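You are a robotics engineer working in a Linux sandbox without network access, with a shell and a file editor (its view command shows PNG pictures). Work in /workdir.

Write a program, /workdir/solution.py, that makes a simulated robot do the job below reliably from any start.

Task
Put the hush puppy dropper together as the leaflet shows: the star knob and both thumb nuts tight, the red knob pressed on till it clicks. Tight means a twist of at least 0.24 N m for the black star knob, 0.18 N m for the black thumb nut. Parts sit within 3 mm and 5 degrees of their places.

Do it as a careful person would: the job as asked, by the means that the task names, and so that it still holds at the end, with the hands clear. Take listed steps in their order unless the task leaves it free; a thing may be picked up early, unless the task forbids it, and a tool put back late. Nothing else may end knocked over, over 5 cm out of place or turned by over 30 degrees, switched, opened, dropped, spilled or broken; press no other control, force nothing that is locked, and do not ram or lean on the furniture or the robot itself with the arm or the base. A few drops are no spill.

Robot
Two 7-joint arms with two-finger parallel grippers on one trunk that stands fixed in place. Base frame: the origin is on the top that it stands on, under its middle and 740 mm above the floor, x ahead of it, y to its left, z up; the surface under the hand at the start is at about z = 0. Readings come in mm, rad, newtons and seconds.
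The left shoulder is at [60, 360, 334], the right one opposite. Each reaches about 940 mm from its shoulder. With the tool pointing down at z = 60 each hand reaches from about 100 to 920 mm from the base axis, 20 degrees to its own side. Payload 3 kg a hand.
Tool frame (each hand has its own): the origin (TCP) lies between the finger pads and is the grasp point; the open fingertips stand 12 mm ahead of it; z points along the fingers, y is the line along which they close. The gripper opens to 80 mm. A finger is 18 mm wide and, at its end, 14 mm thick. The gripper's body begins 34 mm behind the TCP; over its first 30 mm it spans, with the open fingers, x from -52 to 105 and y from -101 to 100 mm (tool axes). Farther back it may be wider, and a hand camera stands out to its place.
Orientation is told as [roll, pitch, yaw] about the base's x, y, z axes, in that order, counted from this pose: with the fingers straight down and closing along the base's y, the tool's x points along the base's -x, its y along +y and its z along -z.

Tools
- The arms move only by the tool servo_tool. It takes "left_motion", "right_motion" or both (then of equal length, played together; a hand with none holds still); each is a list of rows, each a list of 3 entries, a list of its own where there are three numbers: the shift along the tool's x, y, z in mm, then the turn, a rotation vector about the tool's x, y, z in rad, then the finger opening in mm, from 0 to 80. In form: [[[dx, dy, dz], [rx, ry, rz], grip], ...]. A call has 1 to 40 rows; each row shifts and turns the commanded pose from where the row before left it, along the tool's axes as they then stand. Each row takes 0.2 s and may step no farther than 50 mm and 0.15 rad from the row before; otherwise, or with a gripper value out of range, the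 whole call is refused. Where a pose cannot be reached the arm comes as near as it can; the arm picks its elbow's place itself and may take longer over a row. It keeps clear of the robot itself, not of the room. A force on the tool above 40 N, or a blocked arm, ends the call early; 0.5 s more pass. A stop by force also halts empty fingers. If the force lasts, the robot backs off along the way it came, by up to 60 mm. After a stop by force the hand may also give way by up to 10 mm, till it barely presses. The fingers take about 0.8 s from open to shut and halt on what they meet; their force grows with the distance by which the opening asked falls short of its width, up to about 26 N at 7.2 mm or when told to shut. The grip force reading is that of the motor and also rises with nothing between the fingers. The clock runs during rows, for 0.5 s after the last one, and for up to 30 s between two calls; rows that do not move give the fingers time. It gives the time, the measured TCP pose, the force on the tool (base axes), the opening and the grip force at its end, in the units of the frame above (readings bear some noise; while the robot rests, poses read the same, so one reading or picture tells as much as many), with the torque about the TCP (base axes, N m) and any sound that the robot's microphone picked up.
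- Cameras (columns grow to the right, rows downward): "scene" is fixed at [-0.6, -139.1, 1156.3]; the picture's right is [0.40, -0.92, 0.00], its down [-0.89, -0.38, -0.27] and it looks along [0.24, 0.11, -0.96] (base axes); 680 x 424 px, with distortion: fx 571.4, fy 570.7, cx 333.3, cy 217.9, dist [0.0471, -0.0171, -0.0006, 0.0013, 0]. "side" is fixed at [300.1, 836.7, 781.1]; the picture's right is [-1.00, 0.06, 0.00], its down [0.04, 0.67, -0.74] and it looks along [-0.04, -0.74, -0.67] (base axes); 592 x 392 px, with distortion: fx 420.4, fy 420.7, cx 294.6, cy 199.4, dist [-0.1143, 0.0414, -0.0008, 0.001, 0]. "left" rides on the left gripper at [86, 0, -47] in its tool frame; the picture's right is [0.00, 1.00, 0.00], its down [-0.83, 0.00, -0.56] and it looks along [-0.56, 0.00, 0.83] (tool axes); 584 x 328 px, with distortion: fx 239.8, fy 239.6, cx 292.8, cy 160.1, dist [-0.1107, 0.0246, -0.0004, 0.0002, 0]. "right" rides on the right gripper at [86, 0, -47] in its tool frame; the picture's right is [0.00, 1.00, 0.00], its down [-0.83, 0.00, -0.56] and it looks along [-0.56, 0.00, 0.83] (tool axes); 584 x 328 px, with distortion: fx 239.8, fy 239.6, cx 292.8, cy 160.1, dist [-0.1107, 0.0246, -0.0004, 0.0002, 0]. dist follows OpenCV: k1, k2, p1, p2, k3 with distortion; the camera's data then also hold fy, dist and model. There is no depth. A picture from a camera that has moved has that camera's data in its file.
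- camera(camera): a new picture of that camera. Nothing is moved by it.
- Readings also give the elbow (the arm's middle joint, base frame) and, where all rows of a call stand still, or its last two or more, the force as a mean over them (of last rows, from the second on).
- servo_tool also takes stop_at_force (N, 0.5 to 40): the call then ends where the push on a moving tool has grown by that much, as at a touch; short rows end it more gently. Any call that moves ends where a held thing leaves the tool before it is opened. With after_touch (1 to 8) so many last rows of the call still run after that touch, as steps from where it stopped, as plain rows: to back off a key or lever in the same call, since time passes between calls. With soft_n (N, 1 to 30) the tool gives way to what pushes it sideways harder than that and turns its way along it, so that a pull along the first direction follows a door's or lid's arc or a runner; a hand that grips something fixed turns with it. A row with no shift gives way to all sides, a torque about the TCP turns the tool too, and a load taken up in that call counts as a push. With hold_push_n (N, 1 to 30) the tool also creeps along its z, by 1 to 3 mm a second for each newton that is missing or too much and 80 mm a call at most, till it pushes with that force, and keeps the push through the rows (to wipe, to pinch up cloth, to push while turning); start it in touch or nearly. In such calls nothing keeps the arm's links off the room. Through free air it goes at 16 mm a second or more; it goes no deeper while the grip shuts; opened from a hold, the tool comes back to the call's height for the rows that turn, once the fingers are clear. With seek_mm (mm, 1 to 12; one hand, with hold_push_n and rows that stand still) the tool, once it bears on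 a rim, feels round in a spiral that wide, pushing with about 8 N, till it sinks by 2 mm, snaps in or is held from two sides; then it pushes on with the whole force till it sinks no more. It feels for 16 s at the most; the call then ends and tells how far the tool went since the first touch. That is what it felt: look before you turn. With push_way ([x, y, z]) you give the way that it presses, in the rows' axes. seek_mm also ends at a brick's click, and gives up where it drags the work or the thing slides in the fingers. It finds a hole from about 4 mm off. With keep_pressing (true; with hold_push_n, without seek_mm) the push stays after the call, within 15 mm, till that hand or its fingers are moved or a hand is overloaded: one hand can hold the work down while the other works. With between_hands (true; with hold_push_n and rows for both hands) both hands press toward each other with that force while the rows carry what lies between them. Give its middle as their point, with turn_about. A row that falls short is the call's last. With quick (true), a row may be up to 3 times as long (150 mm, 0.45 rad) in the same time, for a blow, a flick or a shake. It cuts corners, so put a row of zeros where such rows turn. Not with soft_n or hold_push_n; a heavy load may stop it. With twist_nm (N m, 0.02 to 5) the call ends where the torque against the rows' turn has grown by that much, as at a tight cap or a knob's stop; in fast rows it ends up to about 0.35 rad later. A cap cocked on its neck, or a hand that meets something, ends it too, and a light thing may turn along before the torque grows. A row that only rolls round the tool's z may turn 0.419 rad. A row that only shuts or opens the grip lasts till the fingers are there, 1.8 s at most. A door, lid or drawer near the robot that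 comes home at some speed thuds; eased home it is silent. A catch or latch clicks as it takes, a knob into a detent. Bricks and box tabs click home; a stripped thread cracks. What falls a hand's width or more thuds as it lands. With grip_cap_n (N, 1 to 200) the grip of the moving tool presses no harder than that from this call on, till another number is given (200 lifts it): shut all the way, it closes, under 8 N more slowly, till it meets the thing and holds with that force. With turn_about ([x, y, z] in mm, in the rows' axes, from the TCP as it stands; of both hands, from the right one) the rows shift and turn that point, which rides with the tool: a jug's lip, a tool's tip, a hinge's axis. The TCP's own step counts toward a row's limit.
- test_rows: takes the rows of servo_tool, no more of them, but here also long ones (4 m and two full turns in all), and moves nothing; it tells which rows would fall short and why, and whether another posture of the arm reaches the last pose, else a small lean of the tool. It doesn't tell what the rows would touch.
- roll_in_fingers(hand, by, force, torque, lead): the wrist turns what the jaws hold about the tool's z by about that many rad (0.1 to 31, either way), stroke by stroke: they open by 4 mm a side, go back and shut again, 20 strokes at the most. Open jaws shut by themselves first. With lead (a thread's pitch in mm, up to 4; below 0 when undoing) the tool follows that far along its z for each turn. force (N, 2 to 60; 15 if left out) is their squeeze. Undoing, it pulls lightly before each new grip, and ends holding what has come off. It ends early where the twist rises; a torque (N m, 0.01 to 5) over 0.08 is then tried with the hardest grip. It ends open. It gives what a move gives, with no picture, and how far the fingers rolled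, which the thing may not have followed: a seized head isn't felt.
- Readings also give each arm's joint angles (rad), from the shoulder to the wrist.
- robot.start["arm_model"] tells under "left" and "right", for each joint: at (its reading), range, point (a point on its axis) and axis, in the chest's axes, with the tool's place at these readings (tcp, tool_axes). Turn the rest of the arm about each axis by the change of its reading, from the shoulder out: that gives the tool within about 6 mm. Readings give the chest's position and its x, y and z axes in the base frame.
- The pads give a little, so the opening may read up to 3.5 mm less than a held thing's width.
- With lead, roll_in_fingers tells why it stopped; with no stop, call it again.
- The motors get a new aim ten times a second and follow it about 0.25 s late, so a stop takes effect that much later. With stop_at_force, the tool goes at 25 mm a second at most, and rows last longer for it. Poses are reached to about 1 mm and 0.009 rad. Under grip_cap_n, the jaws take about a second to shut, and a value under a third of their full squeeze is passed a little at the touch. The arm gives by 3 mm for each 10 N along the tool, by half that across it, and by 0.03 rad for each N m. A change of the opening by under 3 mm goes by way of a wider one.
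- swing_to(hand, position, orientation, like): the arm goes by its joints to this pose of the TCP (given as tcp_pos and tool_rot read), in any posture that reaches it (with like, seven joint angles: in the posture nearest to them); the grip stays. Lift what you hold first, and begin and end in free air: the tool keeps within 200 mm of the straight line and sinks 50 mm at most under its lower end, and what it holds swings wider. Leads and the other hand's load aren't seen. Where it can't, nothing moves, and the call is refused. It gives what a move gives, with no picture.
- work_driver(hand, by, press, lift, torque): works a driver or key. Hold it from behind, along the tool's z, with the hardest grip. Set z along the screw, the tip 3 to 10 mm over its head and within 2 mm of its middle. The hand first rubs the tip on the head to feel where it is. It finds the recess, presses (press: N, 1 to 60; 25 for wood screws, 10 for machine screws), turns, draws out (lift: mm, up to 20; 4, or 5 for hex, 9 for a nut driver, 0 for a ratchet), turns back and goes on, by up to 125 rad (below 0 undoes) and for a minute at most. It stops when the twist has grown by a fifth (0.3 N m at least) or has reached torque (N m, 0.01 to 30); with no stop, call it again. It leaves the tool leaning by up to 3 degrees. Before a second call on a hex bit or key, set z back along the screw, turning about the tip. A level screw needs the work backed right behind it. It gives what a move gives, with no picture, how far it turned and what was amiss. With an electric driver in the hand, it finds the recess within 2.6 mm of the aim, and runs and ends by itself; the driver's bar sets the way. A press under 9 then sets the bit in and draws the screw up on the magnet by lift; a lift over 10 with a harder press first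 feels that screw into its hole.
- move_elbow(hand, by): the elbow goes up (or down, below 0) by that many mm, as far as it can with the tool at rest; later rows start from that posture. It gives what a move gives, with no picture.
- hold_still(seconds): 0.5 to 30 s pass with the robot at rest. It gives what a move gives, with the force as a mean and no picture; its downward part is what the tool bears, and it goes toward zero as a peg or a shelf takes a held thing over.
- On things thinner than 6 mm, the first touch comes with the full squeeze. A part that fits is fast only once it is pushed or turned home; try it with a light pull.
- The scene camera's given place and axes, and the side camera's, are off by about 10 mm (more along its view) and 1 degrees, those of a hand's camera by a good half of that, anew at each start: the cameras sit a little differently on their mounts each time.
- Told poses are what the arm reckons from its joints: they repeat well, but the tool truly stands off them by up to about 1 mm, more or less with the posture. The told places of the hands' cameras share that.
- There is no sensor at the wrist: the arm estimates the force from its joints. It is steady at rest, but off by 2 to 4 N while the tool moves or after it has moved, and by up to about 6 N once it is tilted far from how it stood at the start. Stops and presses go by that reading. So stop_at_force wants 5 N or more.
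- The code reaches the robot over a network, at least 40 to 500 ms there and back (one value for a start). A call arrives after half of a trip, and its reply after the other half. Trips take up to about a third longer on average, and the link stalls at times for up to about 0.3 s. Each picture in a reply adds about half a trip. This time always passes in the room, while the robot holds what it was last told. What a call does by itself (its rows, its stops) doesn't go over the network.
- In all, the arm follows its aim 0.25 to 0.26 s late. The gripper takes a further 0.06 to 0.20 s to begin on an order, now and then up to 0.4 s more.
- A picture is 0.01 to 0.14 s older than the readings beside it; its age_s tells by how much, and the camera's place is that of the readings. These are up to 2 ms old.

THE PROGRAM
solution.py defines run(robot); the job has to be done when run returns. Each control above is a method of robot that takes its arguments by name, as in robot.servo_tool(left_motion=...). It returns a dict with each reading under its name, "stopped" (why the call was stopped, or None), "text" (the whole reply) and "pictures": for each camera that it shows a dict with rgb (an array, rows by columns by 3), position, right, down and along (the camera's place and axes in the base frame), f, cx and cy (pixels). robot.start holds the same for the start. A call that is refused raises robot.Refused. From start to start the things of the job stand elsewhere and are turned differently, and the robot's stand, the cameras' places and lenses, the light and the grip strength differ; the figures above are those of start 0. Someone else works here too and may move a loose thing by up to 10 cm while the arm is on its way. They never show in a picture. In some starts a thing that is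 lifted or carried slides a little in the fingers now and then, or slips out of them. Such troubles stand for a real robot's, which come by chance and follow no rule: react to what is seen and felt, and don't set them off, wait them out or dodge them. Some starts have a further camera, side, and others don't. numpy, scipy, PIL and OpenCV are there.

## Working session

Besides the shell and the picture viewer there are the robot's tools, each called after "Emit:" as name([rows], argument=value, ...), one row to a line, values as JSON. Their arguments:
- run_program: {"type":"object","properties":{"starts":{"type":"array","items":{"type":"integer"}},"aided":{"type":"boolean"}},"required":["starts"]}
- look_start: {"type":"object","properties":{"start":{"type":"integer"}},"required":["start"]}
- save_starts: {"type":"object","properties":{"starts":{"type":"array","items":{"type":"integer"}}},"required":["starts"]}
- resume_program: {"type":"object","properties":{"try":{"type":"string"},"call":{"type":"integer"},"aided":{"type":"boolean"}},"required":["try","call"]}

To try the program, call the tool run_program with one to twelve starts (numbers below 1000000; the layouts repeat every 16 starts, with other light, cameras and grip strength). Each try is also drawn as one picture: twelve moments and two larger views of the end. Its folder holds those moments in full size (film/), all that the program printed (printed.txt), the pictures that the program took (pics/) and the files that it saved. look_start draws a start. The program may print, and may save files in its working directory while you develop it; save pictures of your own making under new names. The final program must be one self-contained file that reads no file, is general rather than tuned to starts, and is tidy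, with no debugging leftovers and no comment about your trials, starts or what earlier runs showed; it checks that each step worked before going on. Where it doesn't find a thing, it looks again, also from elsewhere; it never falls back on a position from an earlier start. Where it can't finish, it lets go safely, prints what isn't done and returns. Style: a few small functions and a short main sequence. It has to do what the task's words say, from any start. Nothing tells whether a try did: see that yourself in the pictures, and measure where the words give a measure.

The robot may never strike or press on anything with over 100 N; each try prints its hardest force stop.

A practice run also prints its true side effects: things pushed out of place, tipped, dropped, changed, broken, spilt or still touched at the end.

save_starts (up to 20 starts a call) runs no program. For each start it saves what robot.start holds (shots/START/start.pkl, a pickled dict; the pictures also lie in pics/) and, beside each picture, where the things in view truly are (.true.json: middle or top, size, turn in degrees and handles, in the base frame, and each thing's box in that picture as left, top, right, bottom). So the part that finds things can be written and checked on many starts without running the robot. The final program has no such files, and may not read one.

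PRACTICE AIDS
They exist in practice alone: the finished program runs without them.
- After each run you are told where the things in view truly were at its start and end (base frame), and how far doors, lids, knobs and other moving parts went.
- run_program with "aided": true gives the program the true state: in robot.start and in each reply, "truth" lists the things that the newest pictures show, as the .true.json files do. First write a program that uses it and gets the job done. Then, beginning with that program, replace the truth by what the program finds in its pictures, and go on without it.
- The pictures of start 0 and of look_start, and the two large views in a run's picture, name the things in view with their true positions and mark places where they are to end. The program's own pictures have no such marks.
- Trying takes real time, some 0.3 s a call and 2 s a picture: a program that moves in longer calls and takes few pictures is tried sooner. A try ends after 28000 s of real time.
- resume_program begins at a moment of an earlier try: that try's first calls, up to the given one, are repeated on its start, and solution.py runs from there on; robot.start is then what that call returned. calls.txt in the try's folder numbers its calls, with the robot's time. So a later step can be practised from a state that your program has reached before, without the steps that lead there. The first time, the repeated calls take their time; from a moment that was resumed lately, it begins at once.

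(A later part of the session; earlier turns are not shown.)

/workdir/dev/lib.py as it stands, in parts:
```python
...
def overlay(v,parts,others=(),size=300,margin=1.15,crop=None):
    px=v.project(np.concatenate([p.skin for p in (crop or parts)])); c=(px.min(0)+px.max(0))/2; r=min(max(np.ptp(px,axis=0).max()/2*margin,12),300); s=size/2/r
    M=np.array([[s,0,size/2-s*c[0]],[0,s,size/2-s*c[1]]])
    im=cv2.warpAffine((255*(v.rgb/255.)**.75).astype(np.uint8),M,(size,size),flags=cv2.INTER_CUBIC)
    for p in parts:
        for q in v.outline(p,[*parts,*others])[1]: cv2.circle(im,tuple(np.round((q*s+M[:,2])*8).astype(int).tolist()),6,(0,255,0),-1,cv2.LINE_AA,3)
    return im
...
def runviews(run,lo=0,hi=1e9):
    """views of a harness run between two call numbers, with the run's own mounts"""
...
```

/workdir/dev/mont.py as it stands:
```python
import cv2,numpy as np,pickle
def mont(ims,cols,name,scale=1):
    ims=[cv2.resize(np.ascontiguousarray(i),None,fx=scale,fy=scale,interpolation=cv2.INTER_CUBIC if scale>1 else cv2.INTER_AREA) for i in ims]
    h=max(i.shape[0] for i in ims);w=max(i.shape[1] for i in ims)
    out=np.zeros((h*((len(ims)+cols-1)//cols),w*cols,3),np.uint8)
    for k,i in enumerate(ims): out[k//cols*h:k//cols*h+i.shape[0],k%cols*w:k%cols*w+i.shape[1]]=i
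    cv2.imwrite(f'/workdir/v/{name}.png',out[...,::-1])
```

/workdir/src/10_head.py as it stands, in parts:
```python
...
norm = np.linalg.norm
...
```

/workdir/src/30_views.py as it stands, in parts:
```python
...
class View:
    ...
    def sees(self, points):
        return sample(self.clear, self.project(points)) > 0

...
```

Emit:
run_program(starts=[68,67,53,54,57,58,59,61,65,63], aided=true)

```text
start 68: the program ran to its end; ended at 2558 s after 1676 calls; force stops 0; side effects: none; picture: runs/026_start68/film.png
truly, at the start (base frame, mm): dropper stand middle [380.0, 200.0, 59.0], turned -90.0 degrees; white drip cup middle [392.0, -104.0, 21.0], turned 13.0 degrees; hopper arm middle [417.0, 371.0, 30.0], turned -114.0 degrees; white nozzle middle [211.0, 165.0, 28.0], turned 144.0 degrees; red sealing ring middle [360.0, -30.0, 19.0], turned -90.0 degrees; batter hopper middle [375.0, 556.0, 60.0], turned 143.0 degrees; valve plunger middle [445.0, 50.0, 72.0], turned -90.0 degrees; valve spring middle [461.0, -188.0, 9.0], turned 3.0 degrees; teal bridge middle [310.0, -35.0, 21.0], turned -90.0 degrees; black star knob middle [329.0, -210.0, 14.0], turned -47.0 degrees; black thumb nut middle [143.0, 232.0, 7.0], turned -73.0 degrees; black thumb nut middle [318.0, 100.0, 10.0], turned -124.0 degrees; red lift knob middle [140.0, 79.0, 19.0], turned -49.0 degrees; dropper leaflet middle [600.0, -65.0, 133.0], turned -90.0 degrees; yellow parts board middle [401.0, 437.0, 4.0], turned -87.0 degrees; yellow peg board middle [350.0, -35.0, 14.0], turned -90.0 degrees
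truly, at the end (base frame, mm): dropper stand middle [380.0, 200.0, 59.0], turned -90.0 degrees; white drip cup middle [345.0, 201.0, 29.0], turned 85.0 degrees; hopper arm middle [394.0, 200.0, 110.0], turned -89.0 degrees; white nozzle middle [346.0, 199.0, 98.0], turned 123.0 degrees; red sealing ring middle [345.0, 200.0, 115.0], turned -95.0 degrees; batter hopper middle [346.0, 200.0, 169.0], turned 91.0 degrees; valve plunger middle [346.0, 200.0, 168.0], turned 39.0 degrees; valve spring middle [345.0, 200.0, 180.0], turned -85.0 degrees; teal bridge middle [346.0, 201.0, 202.0], turned -89.0 degrees; black star knob middle [450.0, 201.0, 118.0], turned 116.0 degrees; black thumb nut middle [345.0, 269.0, 214.0], turned -54.0 degrees; black thumb nut middle [347.0, 131.0, 214.0], turned 155.0 degrees; red lift knob middle [346.0, 200.0, 239.0], turned -137.0 degrees; red napkin middle [296.0, -390.0, 26.0], its own corners [[309.0, -397.0, 14.0], [371.0, -443.0, 14.0], [275.0, -378.0, 43.0], [189.0, -328.0, 1.0]], 30% lying open; yellow t-shirt middle [311.0, 808.0, 41.0], its own corners (two of the hem, then the upper outer ends) [[231.0, 820.0, 6.0], [315.0, 835.0, 5.0], [332.0, 707.0, 5.0], [257.0, 884.0, 6.0]], the middle of its top edge [394.0, 739.0, 6.0], 16% lying open; white linen tray middle [400.0, -412.0, 13.0], turned 0.0 degrees

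start 67: the program ran to its end; ended at 1658 s after 1160 calls; force stops 1, the hardest at 40 N; side effects: none; picture: runs/026_start67/film.png
truly, at the start (base frame, mm): dropper stand middle [380.0, 200.0, 59.0], turned -90.0 degrees; white drip cup middle [375.0, 83.0, 21.0], turned -26.0 degrees; hopper arm middle [309.0, 375.0, 30.0], turned -90.0 degrees; white nozzle middle [245.0, 279.0, 28.0], turned 164.0 degrees; red sealing ring middle [360.0, -30.0, 19.0], turned -90.0 degrees; batter hopper middle [299.0, 557.0, 60.0], turned -74.0 degrees; valve plunger middle [445.0, 50.0, 72.0], turned -90.0 degrees; valve spring middle [152.0, 103.0, 16.0], turned -72.0 degrees; teal bridge middle [310.0, -35.0, 21.0], turned -90.0 degrees; black star knob middle [293.0, -239.0, 14.0], turned 77.0 degrees; black thumb nut middle [397.0, -224.0, 7.0], turned 72.0 degrees; black thumb nut middle [103.0, 4.0, 7.0], turned 36.0 degrees; red lift knob middle [162.0, 15.0, 19.0], turned -66.0 degrees; dropper leaflet middle [601.0, -35.0, 133.0], turned -91.0 degrees; yellow peg board middle [350.0, -35.0, 14.0], turned -90.0 degrees; blue napkin middle [480.0, -393.0, 25.0], its own corners [[474.0, -431.0, 5.0], [546.0, -448.0, 11.0], [532.0, -432.0, 34.0], [450.0, -332.0, 5.0]], 23% lying open
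truly, at the end (base frame, mm): dropper stand middle [380.0, 201.0, 59.0], turned -90.0 degrees; white drip cup middle [345.0, 201.0, 29.0], turned -41.0 degrees; hopper arm middle [394.0, 201.0, 110.0], turned -90.0 degrees; white nozzle middle [345.0, 201.0, 98.0], turned -151.0 degrees; red sealing ring middle [345.0, 202.0, 115.0], turned -88.0 degrees; batter hopper middle [345.0, 201.0, 169.0], turned -89.0 degrees; valve plunger middle [345.0, 201.0, 168.0], turned 44.0 degrees; valve spring middle [345.0, 200.0, 180.0], turned -179.0 degrees; teal bridge middle [345.0, 201.0, 202.0], turned -90.0 degrees; black star knob middle [450.0, 201.0, 118.0], turned 55.0 degrees; black thumb nut middle [346.0, 132.0, 214.0], turned -93.0 degrees; black thumb nut middle [345.0, 270.0, 214.0], turned 35.0 degrees; red lift knob middle [345.0, 201.0, 239.0], turned -97.0 degrees; red napkin middle [296.0, -390.0, 26.0], its own corners [[309.0, -397.0, 14.0], [371.0, -443.0, 14.0], [275.0, -378.0, 43.0], [189.0, -328.0, 1.0]], 30% lying open; yellow t-shirt middle [311.0, 808.0, 41.0], its own corners (two of the hem, then the upper outer ends) [[231.0, 820.0, 6.0], [315.0, 835.0, 5.0], [332.0, 707.0, 5.0], [257.0, 884.0, 6.0]], the middle of its top edge [394.0, 739.0, 6.0], 16% lying open; white linen tray middle [400.0, -412.0, 13.0], turned 0.0 degrees

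start 53: the program ran to its end; ended at 2148 s after 1388 calls; force stops 0; side effects: none; picture: runs/026_start53/film.png
truly, at the start (base frame, mm): dropper stand middle [322.0, 78.0, 59.0], turned 88.0 degrees; white drip cup middle [224.0, -307.0, 13.0], turned -92.0 degrees; hopper arm middle [342.0, 274.0, 30.0], turned -89.0 degrees; white nozzle middle [186.0, -175.0, 28.0], turned 173.0 degrees; red sealing ring middle [360.0, -130.0, 19.0], turned -90.0 degrees; batter hopper middle [319.0, 428.0, 60.0], turned 142.0 degrees; valve plunger middle [445.0, -50.0, 72.0], turned -90.0 degrees; valve spring middle [467.0, 138.0, 16.0], turned -47.0 degrees; teal bridge middle [310.0, -135.0, 21.0], turned -90.0 degrees; black star knob middle [369.0, 185.0, 14.0], turned -108.0 degrees; black thumb nut middle [397.0, -345.0, 7.0], turned -18.0 degrees; black thumb nut middle [181.0, -24.0, 7.0], turned 150.0 degrees; red lift knob middle [178.0, -83.0, 19.0], turned 42.0 degrees; dropper leaflet middle [620.0, -154.0, 133.0], turned -90.0 degrees; yellow peg board middle [350.0, -135.0, 14.0], turned -90.0 degrees; yellow parts board middle [382.0, 334.0, 4.0], turned -89.0 degrees
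truly, at the end (base frame, mm): dropper stand middle [322.0, 78.0, 59.0], turned 89.0 degrees; white drip cup middle [357.0, 78.0, 29.0], turned 129.0 degrees; hopper arm middle [308.0, 78.0, 110.0], turned 88.0 degrees; white nozzle middle [356.0, 76.0, 98.0], turned -115.0 degrees; red sealing ring middle [356.0, 77.0, 114.0], turned 124.0 degrees; batter hopper middle [356.0, 76.0, 168.0], turned 88.0 degrees; valve plunger middle [356.0, 77.0, 168.0], turned -73.0 degrees; valve spring middle [355.0, 75.0, 180.0], turned -52.0 degrees; teal bridge middle [356.0, 77.0, 202.0], turned -92.0 degrees; black star knob middle [252.0, 79.0, 118.0], turned 179.0 degrees; black thumb nut middle [358.0, 145.0, 214.0], turned -122.0 degrees; black thumb nut middle [354.0, 8.0, 214.0], turned 88.0 degrees; red lift knob middle [356.0, 77.0, 239.0], turned 34.0 degrees; yellow t-shirt middle [311.0, 708.0, 41.0], its own corners (two of the hem, then the upper outer ends) [[231.0, 720.0, 6.0], [315.0, 735.0, 5.0], [332.0, 607.0, 5.0], [257.0, 784.0, 6.0]], the middle of its top edge [394.0, 639.0, 6.0], 16% lying open; red napkin middle [296.0, -490.0, 26.0], its own corners [[309.0, -497.0, 14.0], [371.0, -543.0, 14.0], [275.0, -478.0, 43.0], [189.0, -428.0, 1.0]], 30% lying open; blue laundry basket middle [400.0, 700.0, 35.0], turned -90.0 degrees

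start 54: the program ran to its end; ended at 2083 s after 1186 calls; force stops 0; side effects: none; picture: runs/026_start54/film.png
truly, at the start (base frame, mm): dropper stand middle [384.0, 201.0, 59.0], turned -98.0 degrees; white drip cup middle [446.0, -213.0, 13.0], turned -92.0 degrees; hopper arm middle [421.0, 345.0, 30.0], turned 89.0 degrees; white nozzle middle [106.0, -34.0, 28.0], turned -103.0 degrees; red sealing ring middle [360.0, -30.0, 19.0], turned -90.0 degrees; batter hopper middle [421.0, 506.0, 60.0], turned -43.0 degrees; valve plunger middle [445.0, 50.0, 72.0], turned -90.0 degrees; valve spring middle [114.0, 85.0, 16.0], turned -24.0 degrees; teal bridge middle [310.0, -35.0, 21.0], turned -90.0 degrees; black star knob middle [437.0, -101.0, 22.0], turned -141.0 degrees; black thumb nut middle [187.0, 285.0, 7.0], turned 119.0 degrees; black thumb nut middle [207.0, 187.0, 7.0], turned -58.0 degrees; red lift knob middle [324.0, -223.0, 19.0], turned -111.0 degrees; dropper leaflet middle [613.0, -42.0, 133.0], turned -92.0 degrees; blue napkin middle [480.0, -392.0, 25.0], its own corners [[474.0, -430.0, 5.0], [546.0, -447.0, 11.0], [532.0, -431.0, 34.0], [450.0, -332.0, 5.0]], 23% lying open; yellow peg board middle [350.0, -35.0, 14.0], turned -90.0 degrees
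truly, at the end (base frame, mm): dropper stand middle [384.0, 201.0, 59.0], turned -98.0 degrees; white drip cup middle [349.0, 206.0, 29.0], turned -39.0 degrees; hopper arm middle [398.0, 199.0, 110.0], turned -97.0 degrees; white nozzle middle [349.0, 205.0, 98.0], turned -69.0 degrees; red sealing ring middle [350.0, 206.0, 115.0], turned -35.0 degrees; batter hopper middle [350.0, 205.0, 169.0], turned -99.0 degrees; valve plunger middle [350.0, 206.0, 168.0], turned 51.0 degrees; valve spring middle [350.0, 205.0, 180.0], turned -105.0 degrees; teal bridge middle [350.0, 206.0, 202.0], turned -99.0 degrees; black star knob middle [453.0, 191.0, 118.0], turned -180.0 degrees; black thumb nut middle [340.0, 137.0, 214.0], turned 153.0 degrees; black thumb nut middle [360.0, 273.0, 214.0], turned 38.0 degrees; red lift knob middle [350.0, 206.0, 239.0], turned 164.0 degrees; red napkin middle [296.0, -389.0, 26.0], its own corners [[309.0, -397.0, 14.0], [371.0, -443.0, 14.0], [275.0, -377.0, 43.0], [189.0, -328.0, 1.0]], 30% lying open; yellow t-shirt middle [311.0, 808.0, 41.0], its own corners (two of the hem, then the upper outer ends) [[230.0, 820.0, 6.0], [315.0, 835.0, 5.0], [332.0, 708.0, 5.0], [257.0, 884.0, 6.0]], the middle of its top edge [394.0, 740.0, 6.0], 16% lying open; white linen tray middle [400.0, -412.0, 13.0], turned 0.0 degrees

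start 57: the program ran to its end; ended at 1969 s after 1371 calls; force stops 0; side effects: none; picture: runs/026_start57/film.png
truly, at the start (base frame, mm): dropper stand middle [386.0, 209.0, 59.0], turned -91.0 degrees; white drip cup middle [422.0, -103.0, 21.0], turned -178.0 degrees; hopper arm middle [408.0, 368.0, 30.0], turned 77.0 degrees; white nozzle middle [463.0, -208.0, 28.0], turned 65.0 degrees; red sealing ring middle [360.0, -30.0, 19.0], turned -90.0 degrees; batter hopper middle [283.0, 618.0, 46.0], turned 179.0 degrees; valve plunger middle [445.0, 50.0, 72.0], turned -90.0 degrees; valve spring middle [190.0, -207.0, 16.0], turned 86.0 degrees; teal bridge middle [310.0, -35.0, 21.0], turned -90.0 degrees; black star knob middle [243.0, 245.0, 14.0], turned -128.0 degrees; black thumb nut middle [187.0, 303.0, 7.0], turned -90.0 degrees; black thumb nut middle [200.0, 132.0, 7.0], turned -154.0 degrees; red lift knob middle [248.0, -231.0, 19.0], turned 109.0 degrees; dropper leaflet middle [616.0, -44.0, 133.0], turned -90.0 degrees; blue napkin middle [480.0, -392.0, 25.0], its own corners [[474.0, -430.0, 5.0], [546.0, -447.0, 11.0], [532.0, -431.0, 34.0], [450.0, -332.0, 5.0]], 23% lying open; yellow parts board middle [377.0, 437.0, 4.0], turned -87.0 degrees
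truly, at the end (base frame, mm): dropper stand middle [386.0, 208.0, 59.0], turned -91.0 degrees; white drip cup middle [351.0, 209.0, 29.0], turned -137.0 degrees; hopper arm middle [400.0, 209.0, 110.0], turned -92.0 degrees; white nozzle middle [352.0, 210.0, 98.0], turned -137.0 degrees; red sealing ring middle [351.0, 210.0, 115.0], turned -33.0 degrees; batter hopper middle [351.0, 209.0, 169.0], turned -91.0 degrees; valve plunger middle [351.0, 210.0, 168.0], turned -83.0 degrees; valve spring middle [352.0, 210.0, 180.0], turned 10.0 degrees; teal bridge middle [352.0, 210.0, 202.0], turned -91.0 degrees; black star knob middle [456.0, 207.0, 118.0], turned -101.0 degrees; black thumb nut middle [350.0, 140.0, 214.0], turned -130.0 degrees; black thumb nut middle [353.0, 278.0, 214.0], turned -160.0 degrees; red lift knob middle [351.0, 210.0, 239.0], turned 49.0 degrees; red napkin middle [296.0, -389.0, 26.0], its own corners [[309.0, -397.0, 14.0], [371.0, -443.0, 14.0], [275.0, -377.0, 43.0], [189.0, -328.0, 1.0]], 30% lying open; yellow t-shirt middle [311.0, 810.0, 41.0], its own corners (two of the hem, then the upper outer ends) [[230.0, 822.0, 6.0], [314.0, 836.0, 5.0], [330.0, 709.0, 5.0], [256.0, 887.0, 6.0]], the middle of its top edge [393.0, 741.0, 6.0], 16% lying open; white linen tray middle [400.0, -412.0, 13.0], turned 0.0 degrees

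start 58: the program ran to its end; ended at 2888 s after 1607 calls; force stops 0; side effects: none; picture: runs/026_start58/film.png
truly, at the start (base frame, mm): dropper stand middle [354.0, 209.0, 59.0], turned -91.0 degrees; white drip cup middle [182.0, -57.0, 13.0], turned 88.0 degrees; hopper arm middle [125.0, 196.0, 22.0], turned 118.0 degrees; white nozzle middle [110.0, -115.0, 28.0], turned -179.0 degrees; red sealing ring middle [360.0, -30.0, 19.0], turned -90.0 degrees; batter hopper middle [346.0, 438.0, 60.0], turned 52.0 degrees; valve plunger middle [445.0, 50.0, 72.0], turned -90.0 degrees; valve spring middle [252.0, 26.0, 24.0], turned 113.0 degrees; teal bridge middle [310.0, -35.0, 21.0], turned -90.0 degrees; black star knob middle [145.0, 13.0, 14.0], turned 49.0 degrees; black thumb nut middle [310.0, 80.0, 15.0], turned -105.0 degrees; black thumb nut middle [261.0, -132.0, 15.0], turned 26.0 degrees; red lift knob middle [378.0, -238.0, 19.0], turned 24.0 degrees; dropper leaflet middle [618.0, -66.0, 133.0], turned -91.0 degrees; blue napkin middle [480.0, -393.0, 25.0], its own corners [[474.0, -431.0, 5.0], [546.0, -448.0, 11.0], [532.0, -432.0, 34.0], [450.0, -332.0, 5.0]], 23% lying open; white linen tray middle [400.0, -412.0, 13.0], turned 0.0 degrees
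truly, at the end (base frame, mm): dropper stand middle [354.0, 209.0, 59.0], turned -91.0 degrees; white drip cup middle [319.0, 210.0, 29.0], turned -110.0 degrees; hopper arm middle [368.0, 208.0, 110.0], turned -91.0 degrees; white nozzle middle [320.0, 209.0, 98.0], turned 136.0 degrees; red sealing ring middle [377.0, 56.0, 22.0], turned -93.0 degrees; batter hopper middle [346.0, 438.0, 60.0], turned 52.0 degrees; valve plunger middle [445.0, 50.0, 72.0], turned -90.0 degrees; valve spring middle [252.0, 26.0, 24.0], turned 113.0 degrees; teal bridge middle [310.0, -35.0, 21.0], turned -90.0 degrees; black star knob middle [424.0, 207.0, 118.0], turned -73.0 degrees; black thumb nut middle [310.0, 80.0, 15.0], turned -105.0 degrees; black thumb nut middle [261.0, -132.0, 15.0], turned 26.0 degrees; red lift knob middle [378.0, -238.0, 19.0], turned 24.0 degrees; red napkin middle [296.0, -390.0, 26.0], its own corners [[309.0, -397.0, 14.0], [371.0, -443.0, 14.0], [275.0, -378.0, 43.0], [189.0, -328.0, 1.0]], 30% lying open; yellow t-shirt middle [311.0, 808.0, 41.0], its own corners (two of the hem, then the upper outer ends) [[231.0, 820.0, 6.0], [315.0, 835.0, 5.0], [332.0, 707.0, 5.0], [257.0, 884.0, 6.0]], the middle of its top edge [394.0, 739.0, 6.0], 16% lying open; white linen tray middle [400.0, -412.0, 13.0], turned 0.0 degrees

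start 59: the program ran to its end; ended at 3001 s after 1763 calls; force stops 1, the hardest at 40 N; side effects: none; picture: runs/026_start59/film.png
truly, at the start (base frame, mm): dropper stand middle [374.0, 145.0, 59.0], turned -91.0 degrees; white drip cup middle [226.0, 32.0, 21.0], turned 167.0 degrees; hopper arm middle [259.0, 311.0, 30.0], turned -94.0 degrees; white nozzle middle [128.0, -179.0, 28.0], turned 107.0 degrees; red sealing ring middle [360.0, -80.0, 19.0], turned -90.0 degrees; batter hopper middle [453.0, 319.0, 60.0], turned 87.0 degrees; valve plunger middle [445.0, 0.0, 72.0], turned -90.0 degrees; valve spring middle [95.0, 27.0, 16.0], turned 0.0 degrees; teal bridge middle [310.0, -85.0, 21.0], turned -90.0 degrees; black star knob middle [421.0, -72.0, 22.0], turned 10.0 degrees; black thumb nut middle [346.0, -278.0, 7.0], turned -175.0 degrees; black thumb nut middle [137.0, -261.0, 7.0], turned 137.0 degrees; red lift knob middle [277.0, -205.0, 27.0], turned 96.0 degrees; blue napkin middle [480.0, -443.0, 25.0], its own corners [[474.0, -481.0, 5.0], [546.0, -498.0, 11.0], [532.0, -482.0, 34.0], [450.0, -382.0, 5.0]], 23% lying open; dropper leaflet middle [608.0, -72.0, 133.0], turned -92.0 degrees; red napkin middle [296.0, -440.0, 26.0], its own corners [[309.0, -447.0, 14.0], [371.0, -493.0, 14.0], [275.0, -428.0, 43.0], [189.0, -378.0, 1.0]], 30% lying open
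truly, at the end (base frame, mm): dropper stand middle [375.0, 146.0, 59.0], turned -91.0 degrees; white drip cup middle [340.0, 146.0, 29.0], turned -70.0 degrees; hopper arm middle [388.0, 145.0, 110.0], turned -91.0 degrees; white nozzle middle [339.0, 145.0, 98.0], turned 17.0 degrees; red sealing ring middle [339.0, 144.0, 114.0], turned -92.0 degrees; batter hopper middle [339.0, 145.0, 168.0], turned 89.0 degrees; valve plunger middle [339.0, 145.0, 168.0], turned 43.0 degrees; valve spring middle [338.0, 146.0, 180.0], turned -80.0 degrees; teal bridge middle [311.0, -86.0, 21.0], turned -90.0 degrees; black star knob middle [445.0, 145.0, 118.0], turned -145.0 degrees; black thumb nut middle [346.0, -278.0, 7.0], turned -175.0 degrees; black thumb nut middle [137.0, -261.0, 7.0], turned 137.0 degrees; red lift knob middle [278.0, -206.0, 27.0], turned 96.0 degrees; yellow parts board middle [345.0, 369.0, 4.0], turned -91.0 degrees; yellow t-shirt middle [311.0, 758.0, 41.0], its own corners (two of the hem, then the upper outer ends) [[231.0, 770.0, 6.0], [315.0, 785.0, 5.0], [332.0, 657.0, 5.0], [257.0, 834.0, 6.0]], the middle of its top edge [394.0, 689.0, 6.0], 16% lying open; yellow peg board middle [351.0, -86.0, 14.0], turned -90.0 degrees
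                                  ^^^^^^^^^^^^^^^^^^^^^^^^^^^^^^^^^^^^
RuntimeError: dev time limit

start 61: the program ran to its end; ended at 2465 s after 1414 calls; force stops 0; side effects: none; picture: runs/026_start61/film.png
truly, at the start (base frame, mm): dropper stand middle [368.0, 169.0, 59.0], turned -93.0 degrees; white drip cup middle [330.0, -283.0, 13.0], turned -173.0 degrees; hopper arm middle [362.0, 319.0, 30.0], turned 81.0 degrees; white nozzle middle [184.0, 207.0, 28.0], turned -149.0 degrees; red sealing ring middle [360.0, -80.0, 19.0], turned -90.0 degrees; batter hopper middle [337.0, 503.0, 60.0], turned -82.0 degrees; valve plunger middle [445.0, 0.0, 72.0], turned -90.0 degrees; valve spring middle [231.0, -173.0, 24.0], turned 177.0 degrees; teal bridge middle [310.0, -85.0, 21.0], turned -90.0 degrees; black star knob middle [279.0, 65.0, 16.0], turned -54.0 degrees; black thumb nut middle [333.0, 38.0, 15.0], turned -15.0 degrees; black thumb nut middle [166.0, -120.0, 7.0], turned 109.0 degrees; red lift knob middle [432.0, 61.0, 19.0], turned -62.0 degrees; dropper leaflet middle [614.0, -77.0, 133.0], turned -91.0 degrees; yellow parts board middle [354.0, 393.0, 4.0], turned -95.0 degrees; yellow peg board middle [350.0, -85.0, 14.0], turned -90.0 degrees
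truly, at the end (base frame, mm): dropper stand middle [369.0, 169.0, 59.0], turned -92.0 degrees; white drip cup middle [334.0, 171.0, 29.0], turned -55.0 degrees; hopper arm middle [383.0, 169.0, 110.0], turned -92.0 degrees; white nozzle middle [334.0, 171.0, 98.0], turned 173.0 degrees; red sealing ring middle [334.0, 172.0, 115.0], turned 10.0 degrees; batter hopper middle [334.0, 171.0, 169.0], turned -92.0 degrees; valve plunger middle [334.0, 171.0, 168.0], turned -87.0 degrees; valve spring middle [334.0, 172.0, 180.0], turned 104.0 degrees; teal bridge middle [334.0, 172.0, 202.0], turned -92.0 degrees; black star knob middle [439.0, 167.0, 118.0], turned 47.0 degrees; black thumb nut middle [336.0, 240.0, 214.0], turned 7.0 degrees; black thumb nut middle [332.0, 102.0, 214.0], turned -37.0 degrees; red lift knob middle [334.0, 171.0, 239.0], turned 28.0 degrees; yellow t-shirt middle [311.0, 758.0, 41.0], its own corners (two of the hem, then the upper outer ends) [[231.0, 770.0, 6.0], [315.0, 785.0, 5.0], [332.0, 657.0, 5.0], [257.0, 834.0, 6.0]], the middle of its top edge [394.0, 689.0, 6.0], 16% lying open; red napkin middle [296.0, -440.0, 26.0], its own corners [[309.0, -447.0, 14.0], [371.0, -493.0, 14.0], [275.0, -428.0, 43.0], [189.0, -378.0, 1.0]], 30% lying open; blue napkin middle [480.0, -443.0, 25.0], its own corners [[474.0, -481.0, 5.0], [546.0, -498.0, 11.0], [532.0, -482.0, 34.0], [450.0, -382.0, 5.0]], 23% lying open

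start 65: the program ran to its end; ended at 3002 s after 1779 calls; force stops 0; side effects: none; picture: runs/026_start65/film.png
truly, at the start (base frame, mm): dropper stand middle [380.0, 215.0, 59.0], turned -90.0 degrees; white drip cup middle [435.0, -115.0, 21.0], turned -90.0 degrees; hopper arm middle [254.0, 387.0, 30.0], turned -98.0 degrees; white nozzle middle [247.0, 86.0, 36.0], turned 138.0 degrees; red sealing ring middle [360.0, -30.0, 19.0], turned -90.0 degrees; batter hopper middle [284.0, 622.0, 45.0], turned -5.0 degrees; valve plunger middle [445.0, 50.0, 72.0], turned -90.0 degrees; valve spring middle [414.0, -236.0, 16.0], turned -62.0 degrees; teal bridge middle [310.0, -35.0, 21.0], turned -90.0 degrees; black star knob middle [210.0, 171.0, 14.0], turned 152.0 degrees; black thumb nut middle [226.0, -220.0, 7.0], turned -117.0 degrees; black thumb nut middle [364.0, -167.0, 11.0], turned -16.0 degrees; red lift knob middle [173.0, -137.0, 19.0], turned -164.0 degrees; dropper leaflet middle [609.0, -62.0, 133.0], turned -91.0 degrees; yellow parts board middle [357.0, 452.0, 4.0], turned -82.0 degrees; yellow peg board middle [350.0, -35.0, 14.0], turned -90.0 degrees
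truly, at the end (base frame, mm): dropper stand middle [380.0, 215.0, 59.0], turned -90.0 degrees; white drip cup middle [346.0, 215.0, 29.0], turned -31.0 degrees; hopper arm middle [394.0, 215.0, 110.0], turned -89.0 degrees; white nozzle middle [345.0, 215.0, 98.0], turned -157.0 degrees; red sealing ring middle [344.0, 215.0, 115.0], turned -67.0 degrees; batter hopper middle [344.0, 214.0, 169.0], turned 91.0 degrees; valve plunger middle [345.0, 214.0, 168.0], turned -87.0 degrees; valve spring middle [345.0, 214.0, 180.0], turned -85.0 degrees; teal bridge middle [345.0, 214.0, 202.0], turned -89.0 degrees; black star knob middle [450.0, 215.0, 118.0], turned 117.0 degrees; black thumb nut middle [345.0, 145.0, 214.0], turned 120.0 degrees; black thumb nut middle [344.0, 283.0, 220.0], turned -127.0 degrees; red lift knob middle [173.0, -137.0, 19.0], turned -164.0 degrees; yellow parts board middle [357.0, 452.0, 4.0], turned -82.0 degrees; yellow t-shirt middle [311.0, 810.0, 41.0], its own corners (two of the hem, then the upper outer ends) [[231.0, 822.0, 6.0], [315.0, 837.0, 5.0], [331.0, 709.0, 5.0], [257.0, 888.0, 6.0]], the middle of its top edge [395.0, 742.0, 6.0], 16% lying open; blue laundry basket middle [400.0, 802.0, 35.0], turned -90.0 degrees
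                                  ^^^^^^^^^^^^^^^^^^^^^^^^^^^^^^^^^^^^
RuntimeError: dev time limit

start 63: the program ran to its end; ended at 3002 s after 1976 calls; force stops 0; side effects: none; picture: runs/026_start63/film.png
truly, at the start (base frame, mm): dropper stand middle [380.0, -13.0, 59.0], turned -83.0 degrees; white drip cup middle [377.0, -426.0, 13.0], turned -28.0 degrees; hopper arm middle [199.0, 159.0, 30.0], turned 68.0 degrees; white nozzle middle [226.0, -460.0, 27.0], turned 135.0 degrees; red sealing ring middle [360.0, -230.0, 19.0], turned -90.0 degrees; batter hopper middle [315.0, 324.0, 60.0], turned -12.0 degrees; valve plunger middle [445.0, -150.0, 72.0], turned -90.0 degrees; valve spring middle [246.0, -285.0, 24.0], turned 89.0 degrees; teal bridge middle [310.0, -235.0, 21.0], turned -90.0 degrees; black star knob middle [168.0, 37.0, 14.0], turned 153.0 degrees; black thumb nut middle [157.0, -230.0, 7.0], turned 34.0 degrees; black thumb nut middle [373.0, -297.0, 15.0], turned 24.0 degrees; red lift knob middle [153.0, -74.0, 19.0], turned -178.0 degrees; dropper leaflet middle [606.0, -262.0, 133.0], turned -93.0 degrees; blue napkin middle [480.0, -593.0, 24.0], its own corners [[474.0, -631.0, 5.0], [546.0, -648.0, 10.0], [532.0, -632.0, 34.0], [450.0, -532.0, 5.0]], 23% lying open; red napkin middle [296.0, -590.0, 25.0], its own corners [[309.0, -597.0, 14.0], [372.0, -643.0, 14.0], [277.0, -578.0, 40.0], [187.0, -529.0, 1.0]], 31% lying open
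truly, at the end (base frame, mm): dropper stand middle [380.0, -13.0, 59.0], turned -84.0 degrees; white drip cup middle [345.0, -18.0, 29.0], turned 83.0 degrees; hopper arm middle [394.0, -12.0, 110.0], turned -84.0 degrees; white nozzle middle [345.0, -16.0, 98.0], turned -2.0 degrees; red sealing ring middle [346.0, -17.0, 115.0], turned -30.0 degrees; batter hopper middle [345.0, -17.0, 168.0], turned -84.0 degrees; valve plunger middle [345.0, -17.0, 168.0], turned 141.0 degrees; valve spring middle [346.0, -16.0, 180.0], turned 100.0 degrees; teal bridge middle [345.0, -18.0, 202.0], turned -84.0 degrees; black star knob middle [450.0, -6.0, 118.0], turned 77.0 degrees; black thumb nut middle [352.0, -86.0, 214.0], turned -49.0 degrees; black thumb nut middle [337.0, 51.0, 214.0], turned 23.0 degrees; red lift knob middle [643.0, 58.0, 15.0], turned -135.0 degrees; yellow peg board middle [352.0, -234.0, 14.0], turned -90.0 degrees; dropper leaflet middle [606.0, -262.0, 133.0], turned -93.0 degrees; yellow t-shirt middle [311.0, 608.0, 41.0], its own corners (two of the hem, then the upper outer ends) [[230.0, 620.0, 6.0], [315.0, 635.0, 5.0], [332.0, 508.0, 5.0], [257.0, 684.0, 6.0]], the middle of its top edge [394.0, 540.0, 6.0], 16% lying open
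                                  ^^^^^^^^^^^^^^^^^^^^^^^^^^^^^^^^^^^^
RuntimeError: dev time limit
```

```bash
cd /workdir; dev/S 026 140; grep END runs/026_*/log.txt | cut -c15-
```

```text
53:[132 217] cup: the cup cannot be seated as it is held
53:[182 272] cup: the cup cannot be seated as it is held
53:[562 850] ring: the ring slipped out of the fingers
53:[1383 2136] The dropper is assembled.
54:[1181 2071] The dropper is assembled.
57:[497 698] ring: the ring slipped out of the fingers
57:[1366 1958] The dropper is assembled.
58:[460 773] ring: the ring slipped out of the fingers
58:[594 1010] ring: the ring slipped out of the fingers
58:[702 1203] ring: no hand can get at the ring
58:[802 1392] ring: no hand can get at the ring
58:[899 1570] ring: no hand can get at the ring
58:[1002 1762] ring: no hand can get at the ring
58:[1099 1940] ring: no hand can get at the ring
58:[1193 2112] ring: no hand can get at the ring
58:[1299 2313] ring: no hand can get at the ring
58:[1402 2506] ring: no hand can get at the ring
58:[1505 2694] ring: no hand can get at the ring
58:[1602 2870] ring: no hand can get at the ring
58:[1602 2870] Stopped, as the ring could not be fitted. Not done: ring, hopper, plunger, spring, bridge, thumb nut, thumb nut, red knob.
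59:[213 353] arm: the arm does not sit right
59:[213 353] arm: no hand can get at the arm
59:[313 520] arm: the arm is not to be seen
59:[419 724] arm: the arm is not to be seen
59:[519 917] arm: the arm is not to be seen
59:[616 1103] arm: the arm is not to be seen
59:[719 1304] arm: the arm is not to be seen
59:[816 1490] arm: the arm is not to be seen
59:[913 1676] arm: the arm is not to be seen
59:[1019 1879] arm: the arm is not to be seen
59:[1416 2518] STOP servo_tool stopped in row 4 (right hand): the force on the tool passed its limit at 40 N (the readings are from after th
59:[1667 2844] bridge: no hand can get at the bridge
59:[1763 3001] Traceback (most recent call last):
61:[454 831] nozzle: the fingers missed the nozzle
61:[500 901] nozzle: the nozzle slipped out of the fingers
61:[1409 2451] The dropper is assembled.
63:[759 1104] spring: the fingers missed the spring
63:[1244 1812] red knob: the red knob slipped out of the fingers
63:[1382 2035] red knob: the red knob slipped out of the fingers
63:[1508 2234] red knob: no hand can get at the red knob
63:[1606 2391] red knob: no hand can get at the red knob
63:[1703 2548] red knob: no hand can get at the red knob
63:[1806 2724] red knob: no hand can get at the red knob
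63:[1906 2886] red knob: no hand can get at the red knob
63:[1977 3002] Traceback (most recent call last):
65:[698 1096] spring: the spring slipped out of the fingers
65:[802 1272] spring: no hand can get at the spring
65:[908 1473] spring: no hand can get at the spring
65:[1009 1664] spring: the spring is not to be seen
65:[1107 1840] spring: the spring is not to be seen
65:[1210 2030] spring: the spring is not to be seen
65:[1310 2208] spring: the spring is not to be seen
65:[1780 3001] Traceback (most recent call last):
67:[457 652] STOP servo_tool stopped in row 4 (right hand): the force on the tool passed its limit at 40 N (the readings are from after the 
67:[1155 1646] The dropper is assembled.
68:[812 1205] spring: the spring slipped out of the fingers
68:[915 1367] spring: no hand can get at the spring
68:[1671 2545] The dropper is assembled.
53/log.txt:[1388 2148] END wall 3479 cpu 249 MB 302
54/log.txt:[1186 2083] END wall 3304 cpu 223 MB 298
57/log.txt:[1371 1969] END wall 3308 cpu 249 MB 312
58/log.txt:[1607 2888] END wall 3721 cpu 259 MB 340
59/log.txt:[1763 3001] END wall 4060 cpu 430 MB 313
61/log.txt:[1414 2464] END wall 3833 cpu 239 MB 310
63/log.txt:[1977 3002] END wall 4652 cpu 318 MB 301
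65/log.txt:[1780 3001] END wall 4755 cpu 320 MB 358
67/log.txt:[1160 1658] END wall 2627 cpu 182 MB 297
68/log.txt:[1676 2558] END wall 4152 cpu 378 MB 359
```

```bash
cd /workdir && F='grep -v -e cruise -e adjust'; dev/L 026_start58 4 5 170 | $F | grep -v "found [^r]" | grep -v "found red" | head -30; echo; dev/L 026_start59 1 2 170 | $F | grep -v "found [^a]" | head -40
```

```text
[427 718] ===== 4 ring
[427 718] choose ring right total 0.3 direct fitter right 0.2 tilt 0 world 0 [19. 0. 14.]
[453 759] seen ring 0.69 [0.6 -0.47 -0.83] at [360. -30.2 16.2] lean 0.0 | err [-0. -0.2 -0.3] tilt 0
[453 759] hop [40.02 -44.76 -8.17] 0.7166238304937549
[458 769] gripped 8.4 40.9 [0.4 -1.2 0.1]
[460 773] STOP servo_tool stopped in row 4 (right hand): the held thing left the tool; the commanded pose is now the measured one
[460 773] Setback with the ring: the ring slipped out of the fingers
[562 954] found ring 0.80 at [398.1 -64.3 8.2] lean 0.0 | err [0.1 -0.3 -0.3] tilt 0
[562 954] choose ring right total 0.3 direct fitter right 0.2 tilt 0 world 0 [19. 0. 14.]
[583 991] seen ring 0.77 [0.36 0.62 -0.23] at [398.5 -63.7 8.] lean 0.0 | err [0.5 0.3 -0.5] tilt 0
[588 1000] gripped 8.4 41.5 [-1.6 0.8 0.5]
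[591 1003] load [-0.01 -0.16 0.06] [0.02 -0.11 -0.] 0.76 -> 0.78 at [398.6 -63.8 57.9] lean 0.1 | err [-0.4 0.2 -0.6] tilt 0
[594 1010] STOP servo_tool stopped in row 13 (right hand): the held thing left the tool; the commanded pose is now the measured one
[594 1010] NOTE heard thud
[594 1010] MOVED red sealing ring [399. -64. 79.] -> [377. 56. 22.] tilt 31 hand 174
[594 1010] Setback with the ring: the ring slipped out of the fingers
[702 1203] found ring 0.73 at [375.8 55.2 19.4] lean 31.6 | err [0. -0.4 -0.5] tilt 31
[702 1203] choose ring left total inf STAGED fitter right 0.2 tilt 30 world 9 [19. 5. 12.]
[702 1203] Setback with the ring: no hand can get at the ring
[802 1392] found ring 0.71 at [375.9 55. 19.6] lean 32.0 | err [0.1 -0.5 -0.3] tilt 31
[802 1392] choose ring left total inf STAGED fitter right 0.2 tilt 30 world 10 [19. 5. 12.]
[802 1392] Setback with the ring: no hand can get at the ring
[899 1570] found ring 0.71 at [375.6 55.3 20.] lean 31.9 | err [-0.2 -0.2 0.1] tilt 31
[899 1570] choose ring left total inf STAGED fitter right 0.2 tilt 30 world 10 [19. 5. 12.]
[899 1570] Setback with the ring: no hand can get at the ring
[1002 1762] found ring 0.70 at [375.8 55.1 19.9] lean 30.9 | err [-0. -0.5 -0.] tilt 31
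[1002 1762] choose ring left total inf STAGED fitter right 0.2 tilt 30 world 50 [19. 5. 12.]
[1002 1762] Setback with the ring: no hand can get at the ring
[1099 1940] found ring 0.74 at [375.5 55.3 20.] lean 31.5 | err [-0.3 -0.3 0.2] tilt 31
[1099 1940] choose ring left total inf STAGED fitter right 0.2 tilt 30 world 9 [19. 5. 12.]

[158 246] ===== 1 arm
[158 246] choose arm right total 2.2 direct fitter right 0.1 tilt 15 world 15 [0. 46. 16.]
[179 288] seen arm 0.66 [-0.34 -0.57 -0.23] at [210.3 313.8 7.3] lean 0.0 | err [0.7 -0.4 -0.7] tilt 0
[184 296] gripped 35.6 43.0 [-2.1 -0.7 -0.4]
[187 299] load [-0.01 0.07 -0.12] [-0. -0.2 0.06] 0.60 -> 0.59 at [210.7 313.8 57.6] lean 0.1 | err [1.2 -0.4 -0.5] tilt 0
[204 320] load [-0.04 0. -0.04] [-0. -0.07 -0.01] 0.64 -> 0.63 at [339.8 144.9 142.5] lean 0.3 | err [1.2 -0.3 -0.3] tilt 0
[204 320] follow stand 0.07190305276071472 [703.76 22.34 5.8]
[207 335] felt [16.44 20.03 16.35] [-1.6 0. -2.2]
[208 347] felt [17.34 20.63 -63.65] [-1.6 -1.1 -2.3]
[213 353] follow stand 0.10202319826370287 [0. 0. 0.]
[213 353] seated arm [6.62 -1.85 -60.53] 0.53 at [354.8 -80.2 27.5] lean 3.5 | err [-0.7 0.4 2.7] tilt 5
[213 353] Setback with the arm: the arm does not sit right
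[213 353] choose arm left total inf STAGED fitter left 0.1 tilt 15 world 14 [0. 35. 13.]
[213 353] Setback with the arm: no hand can get at the arm
[313 520] follow stand 0.14087490082485565 [695.34 119.82 -0.68]
[313 520] found arm 0.26 at [527.1 -212.2 7.4] lean 0.0 | err [256.4 -170.5 -18.6] tilt 5
[313 520] Setback with the arm: the arm is not to be seen
[419 724] found arm 0.24 at [538.4 -202.8 -4.6] lean 0.0 | err [263.3 -176.6 -30.6] tilt 5
[419 724] Setback with the arm: the arm is not to be seen
[519 917] found arm 0.25 at [213.8 -373.2 7.9] lean 0.0 | err [-101.2 -375.5 -18.1] tilt 5
[519 917] Setback with the arm: the arm is not to be seen
[616 1103] found arm 0.27 at [530. -211.1 6.6] lean 0.0 | err [258.3 -175. -19.4] tilt 5
[616 1103] Setback with the arm: the arm is not to be seen
[719 1304] found arm 0.26 at [534.2 103.1 -0.4] lean 0.0 | err [214.3 100.6 -26.4] tilt 5
[719 1304] Setback with the arm: the arm is not to be seen
[816 1490] found arm 0.26 at [531.8 3.8 2.5] lean 0.0 | err [210.6 1.3 -23.5] tilt 5
[816 1490] Setback with the arm: the arm is not to be seen
[913 1676] found arm 0.25 at [528.1 -212.7 8.6] lean 0.0 | err [250.8 -190.8 -17.4] tilt 5
[913 1676] Setback with the arm: the arm is not to be seen
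[1019 1879] found arm 0.24 at [537.5 90.1 5.6] lean 0.0 | err [267. 136.3 -20.4] tilt 5
[1019 1879] Setback with the arm: the arm is not to be seen
[1122 2075] found arm 0.72 at [354.9 -80.5 22.6] lean 4.9 | err [0.1 -0.4 -0.2] tilt 5
[1122 2075] choose arm right total 0.5 direct fitter right 0.1 tilt 0 world 5 [0. 44. 14.]
[1143 2122] seen arm 0.69 [-0.4 -0.36 -0.24] at [354.5 -80.8 22.4] lean 5.1 | err [-0.2 -0.7 -0.5] tilt 5
[1148 2130] gripped 35.6 42.9 [-1.7 -1.7 2.2]
[1151 2133] load [0.06 0.02 -0.11] [-0.01 0.02 -0.] 0.48 -> 0.50 at [354.4 -81.3 72.9] lean 5.1 | err [-0.3 -0.2 -1.] tilt 5
[1168 2156] load [0.03 -0.02 -0.06] [-0.02 0.01 0.04] 0.48 -> 0.48 at [340. 145.9 143.6] lean 0.1 | err [0.4 -0.1 -0.4] tilt 0
[1171 2162] felt [-0.8 -0.19 -0.11] [-1.3 0. -1.4]
[1171 2162] felt [-0.8 -0.19 -0.11] [-1.3 0. -1.4]
[1184 2173] seated arm [-0.58 -0.16 -0.39] 0.57 at [338.9 145.3 87.3] lean 0.0 | err [0.4 -0.9 -0.7] tilt 0
```

```bash
cd /workdir && export OMP_NUM_THREADS=1 OPENBLAS_NUM_THREADS=1 && cat >> dev/lib.py <<'E'
def closeups(run,lo,hi,at,n=2,r=90,size=300):
    V=[v for v in runviews(run,lo,hi) if v.sees(np.array([at],float))[0]]; V=sorted(V,key=lambda v:norm(v.eye-at))[:n]
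    class B: skin=np.array(at)+r*np.vstack([np.eye(3),-np.eye(3)])
    return [overlay(v,[],size=size,crop=[B]) for v in V]
E
cat > /tmp/a.py <<'E'
exec(open('/workdir/dev/lib.py').read())
ims=closeups('026_start58',594,702,(377,56,22),4)+closeups('026_start59',190,213,(390,145,110),4)+closeups('026_start63',1382,1508,(643,58,15),4,150)
mont(ims,4,'a')
E
python3 /tmp/a.py
```

```text
(no output)
```

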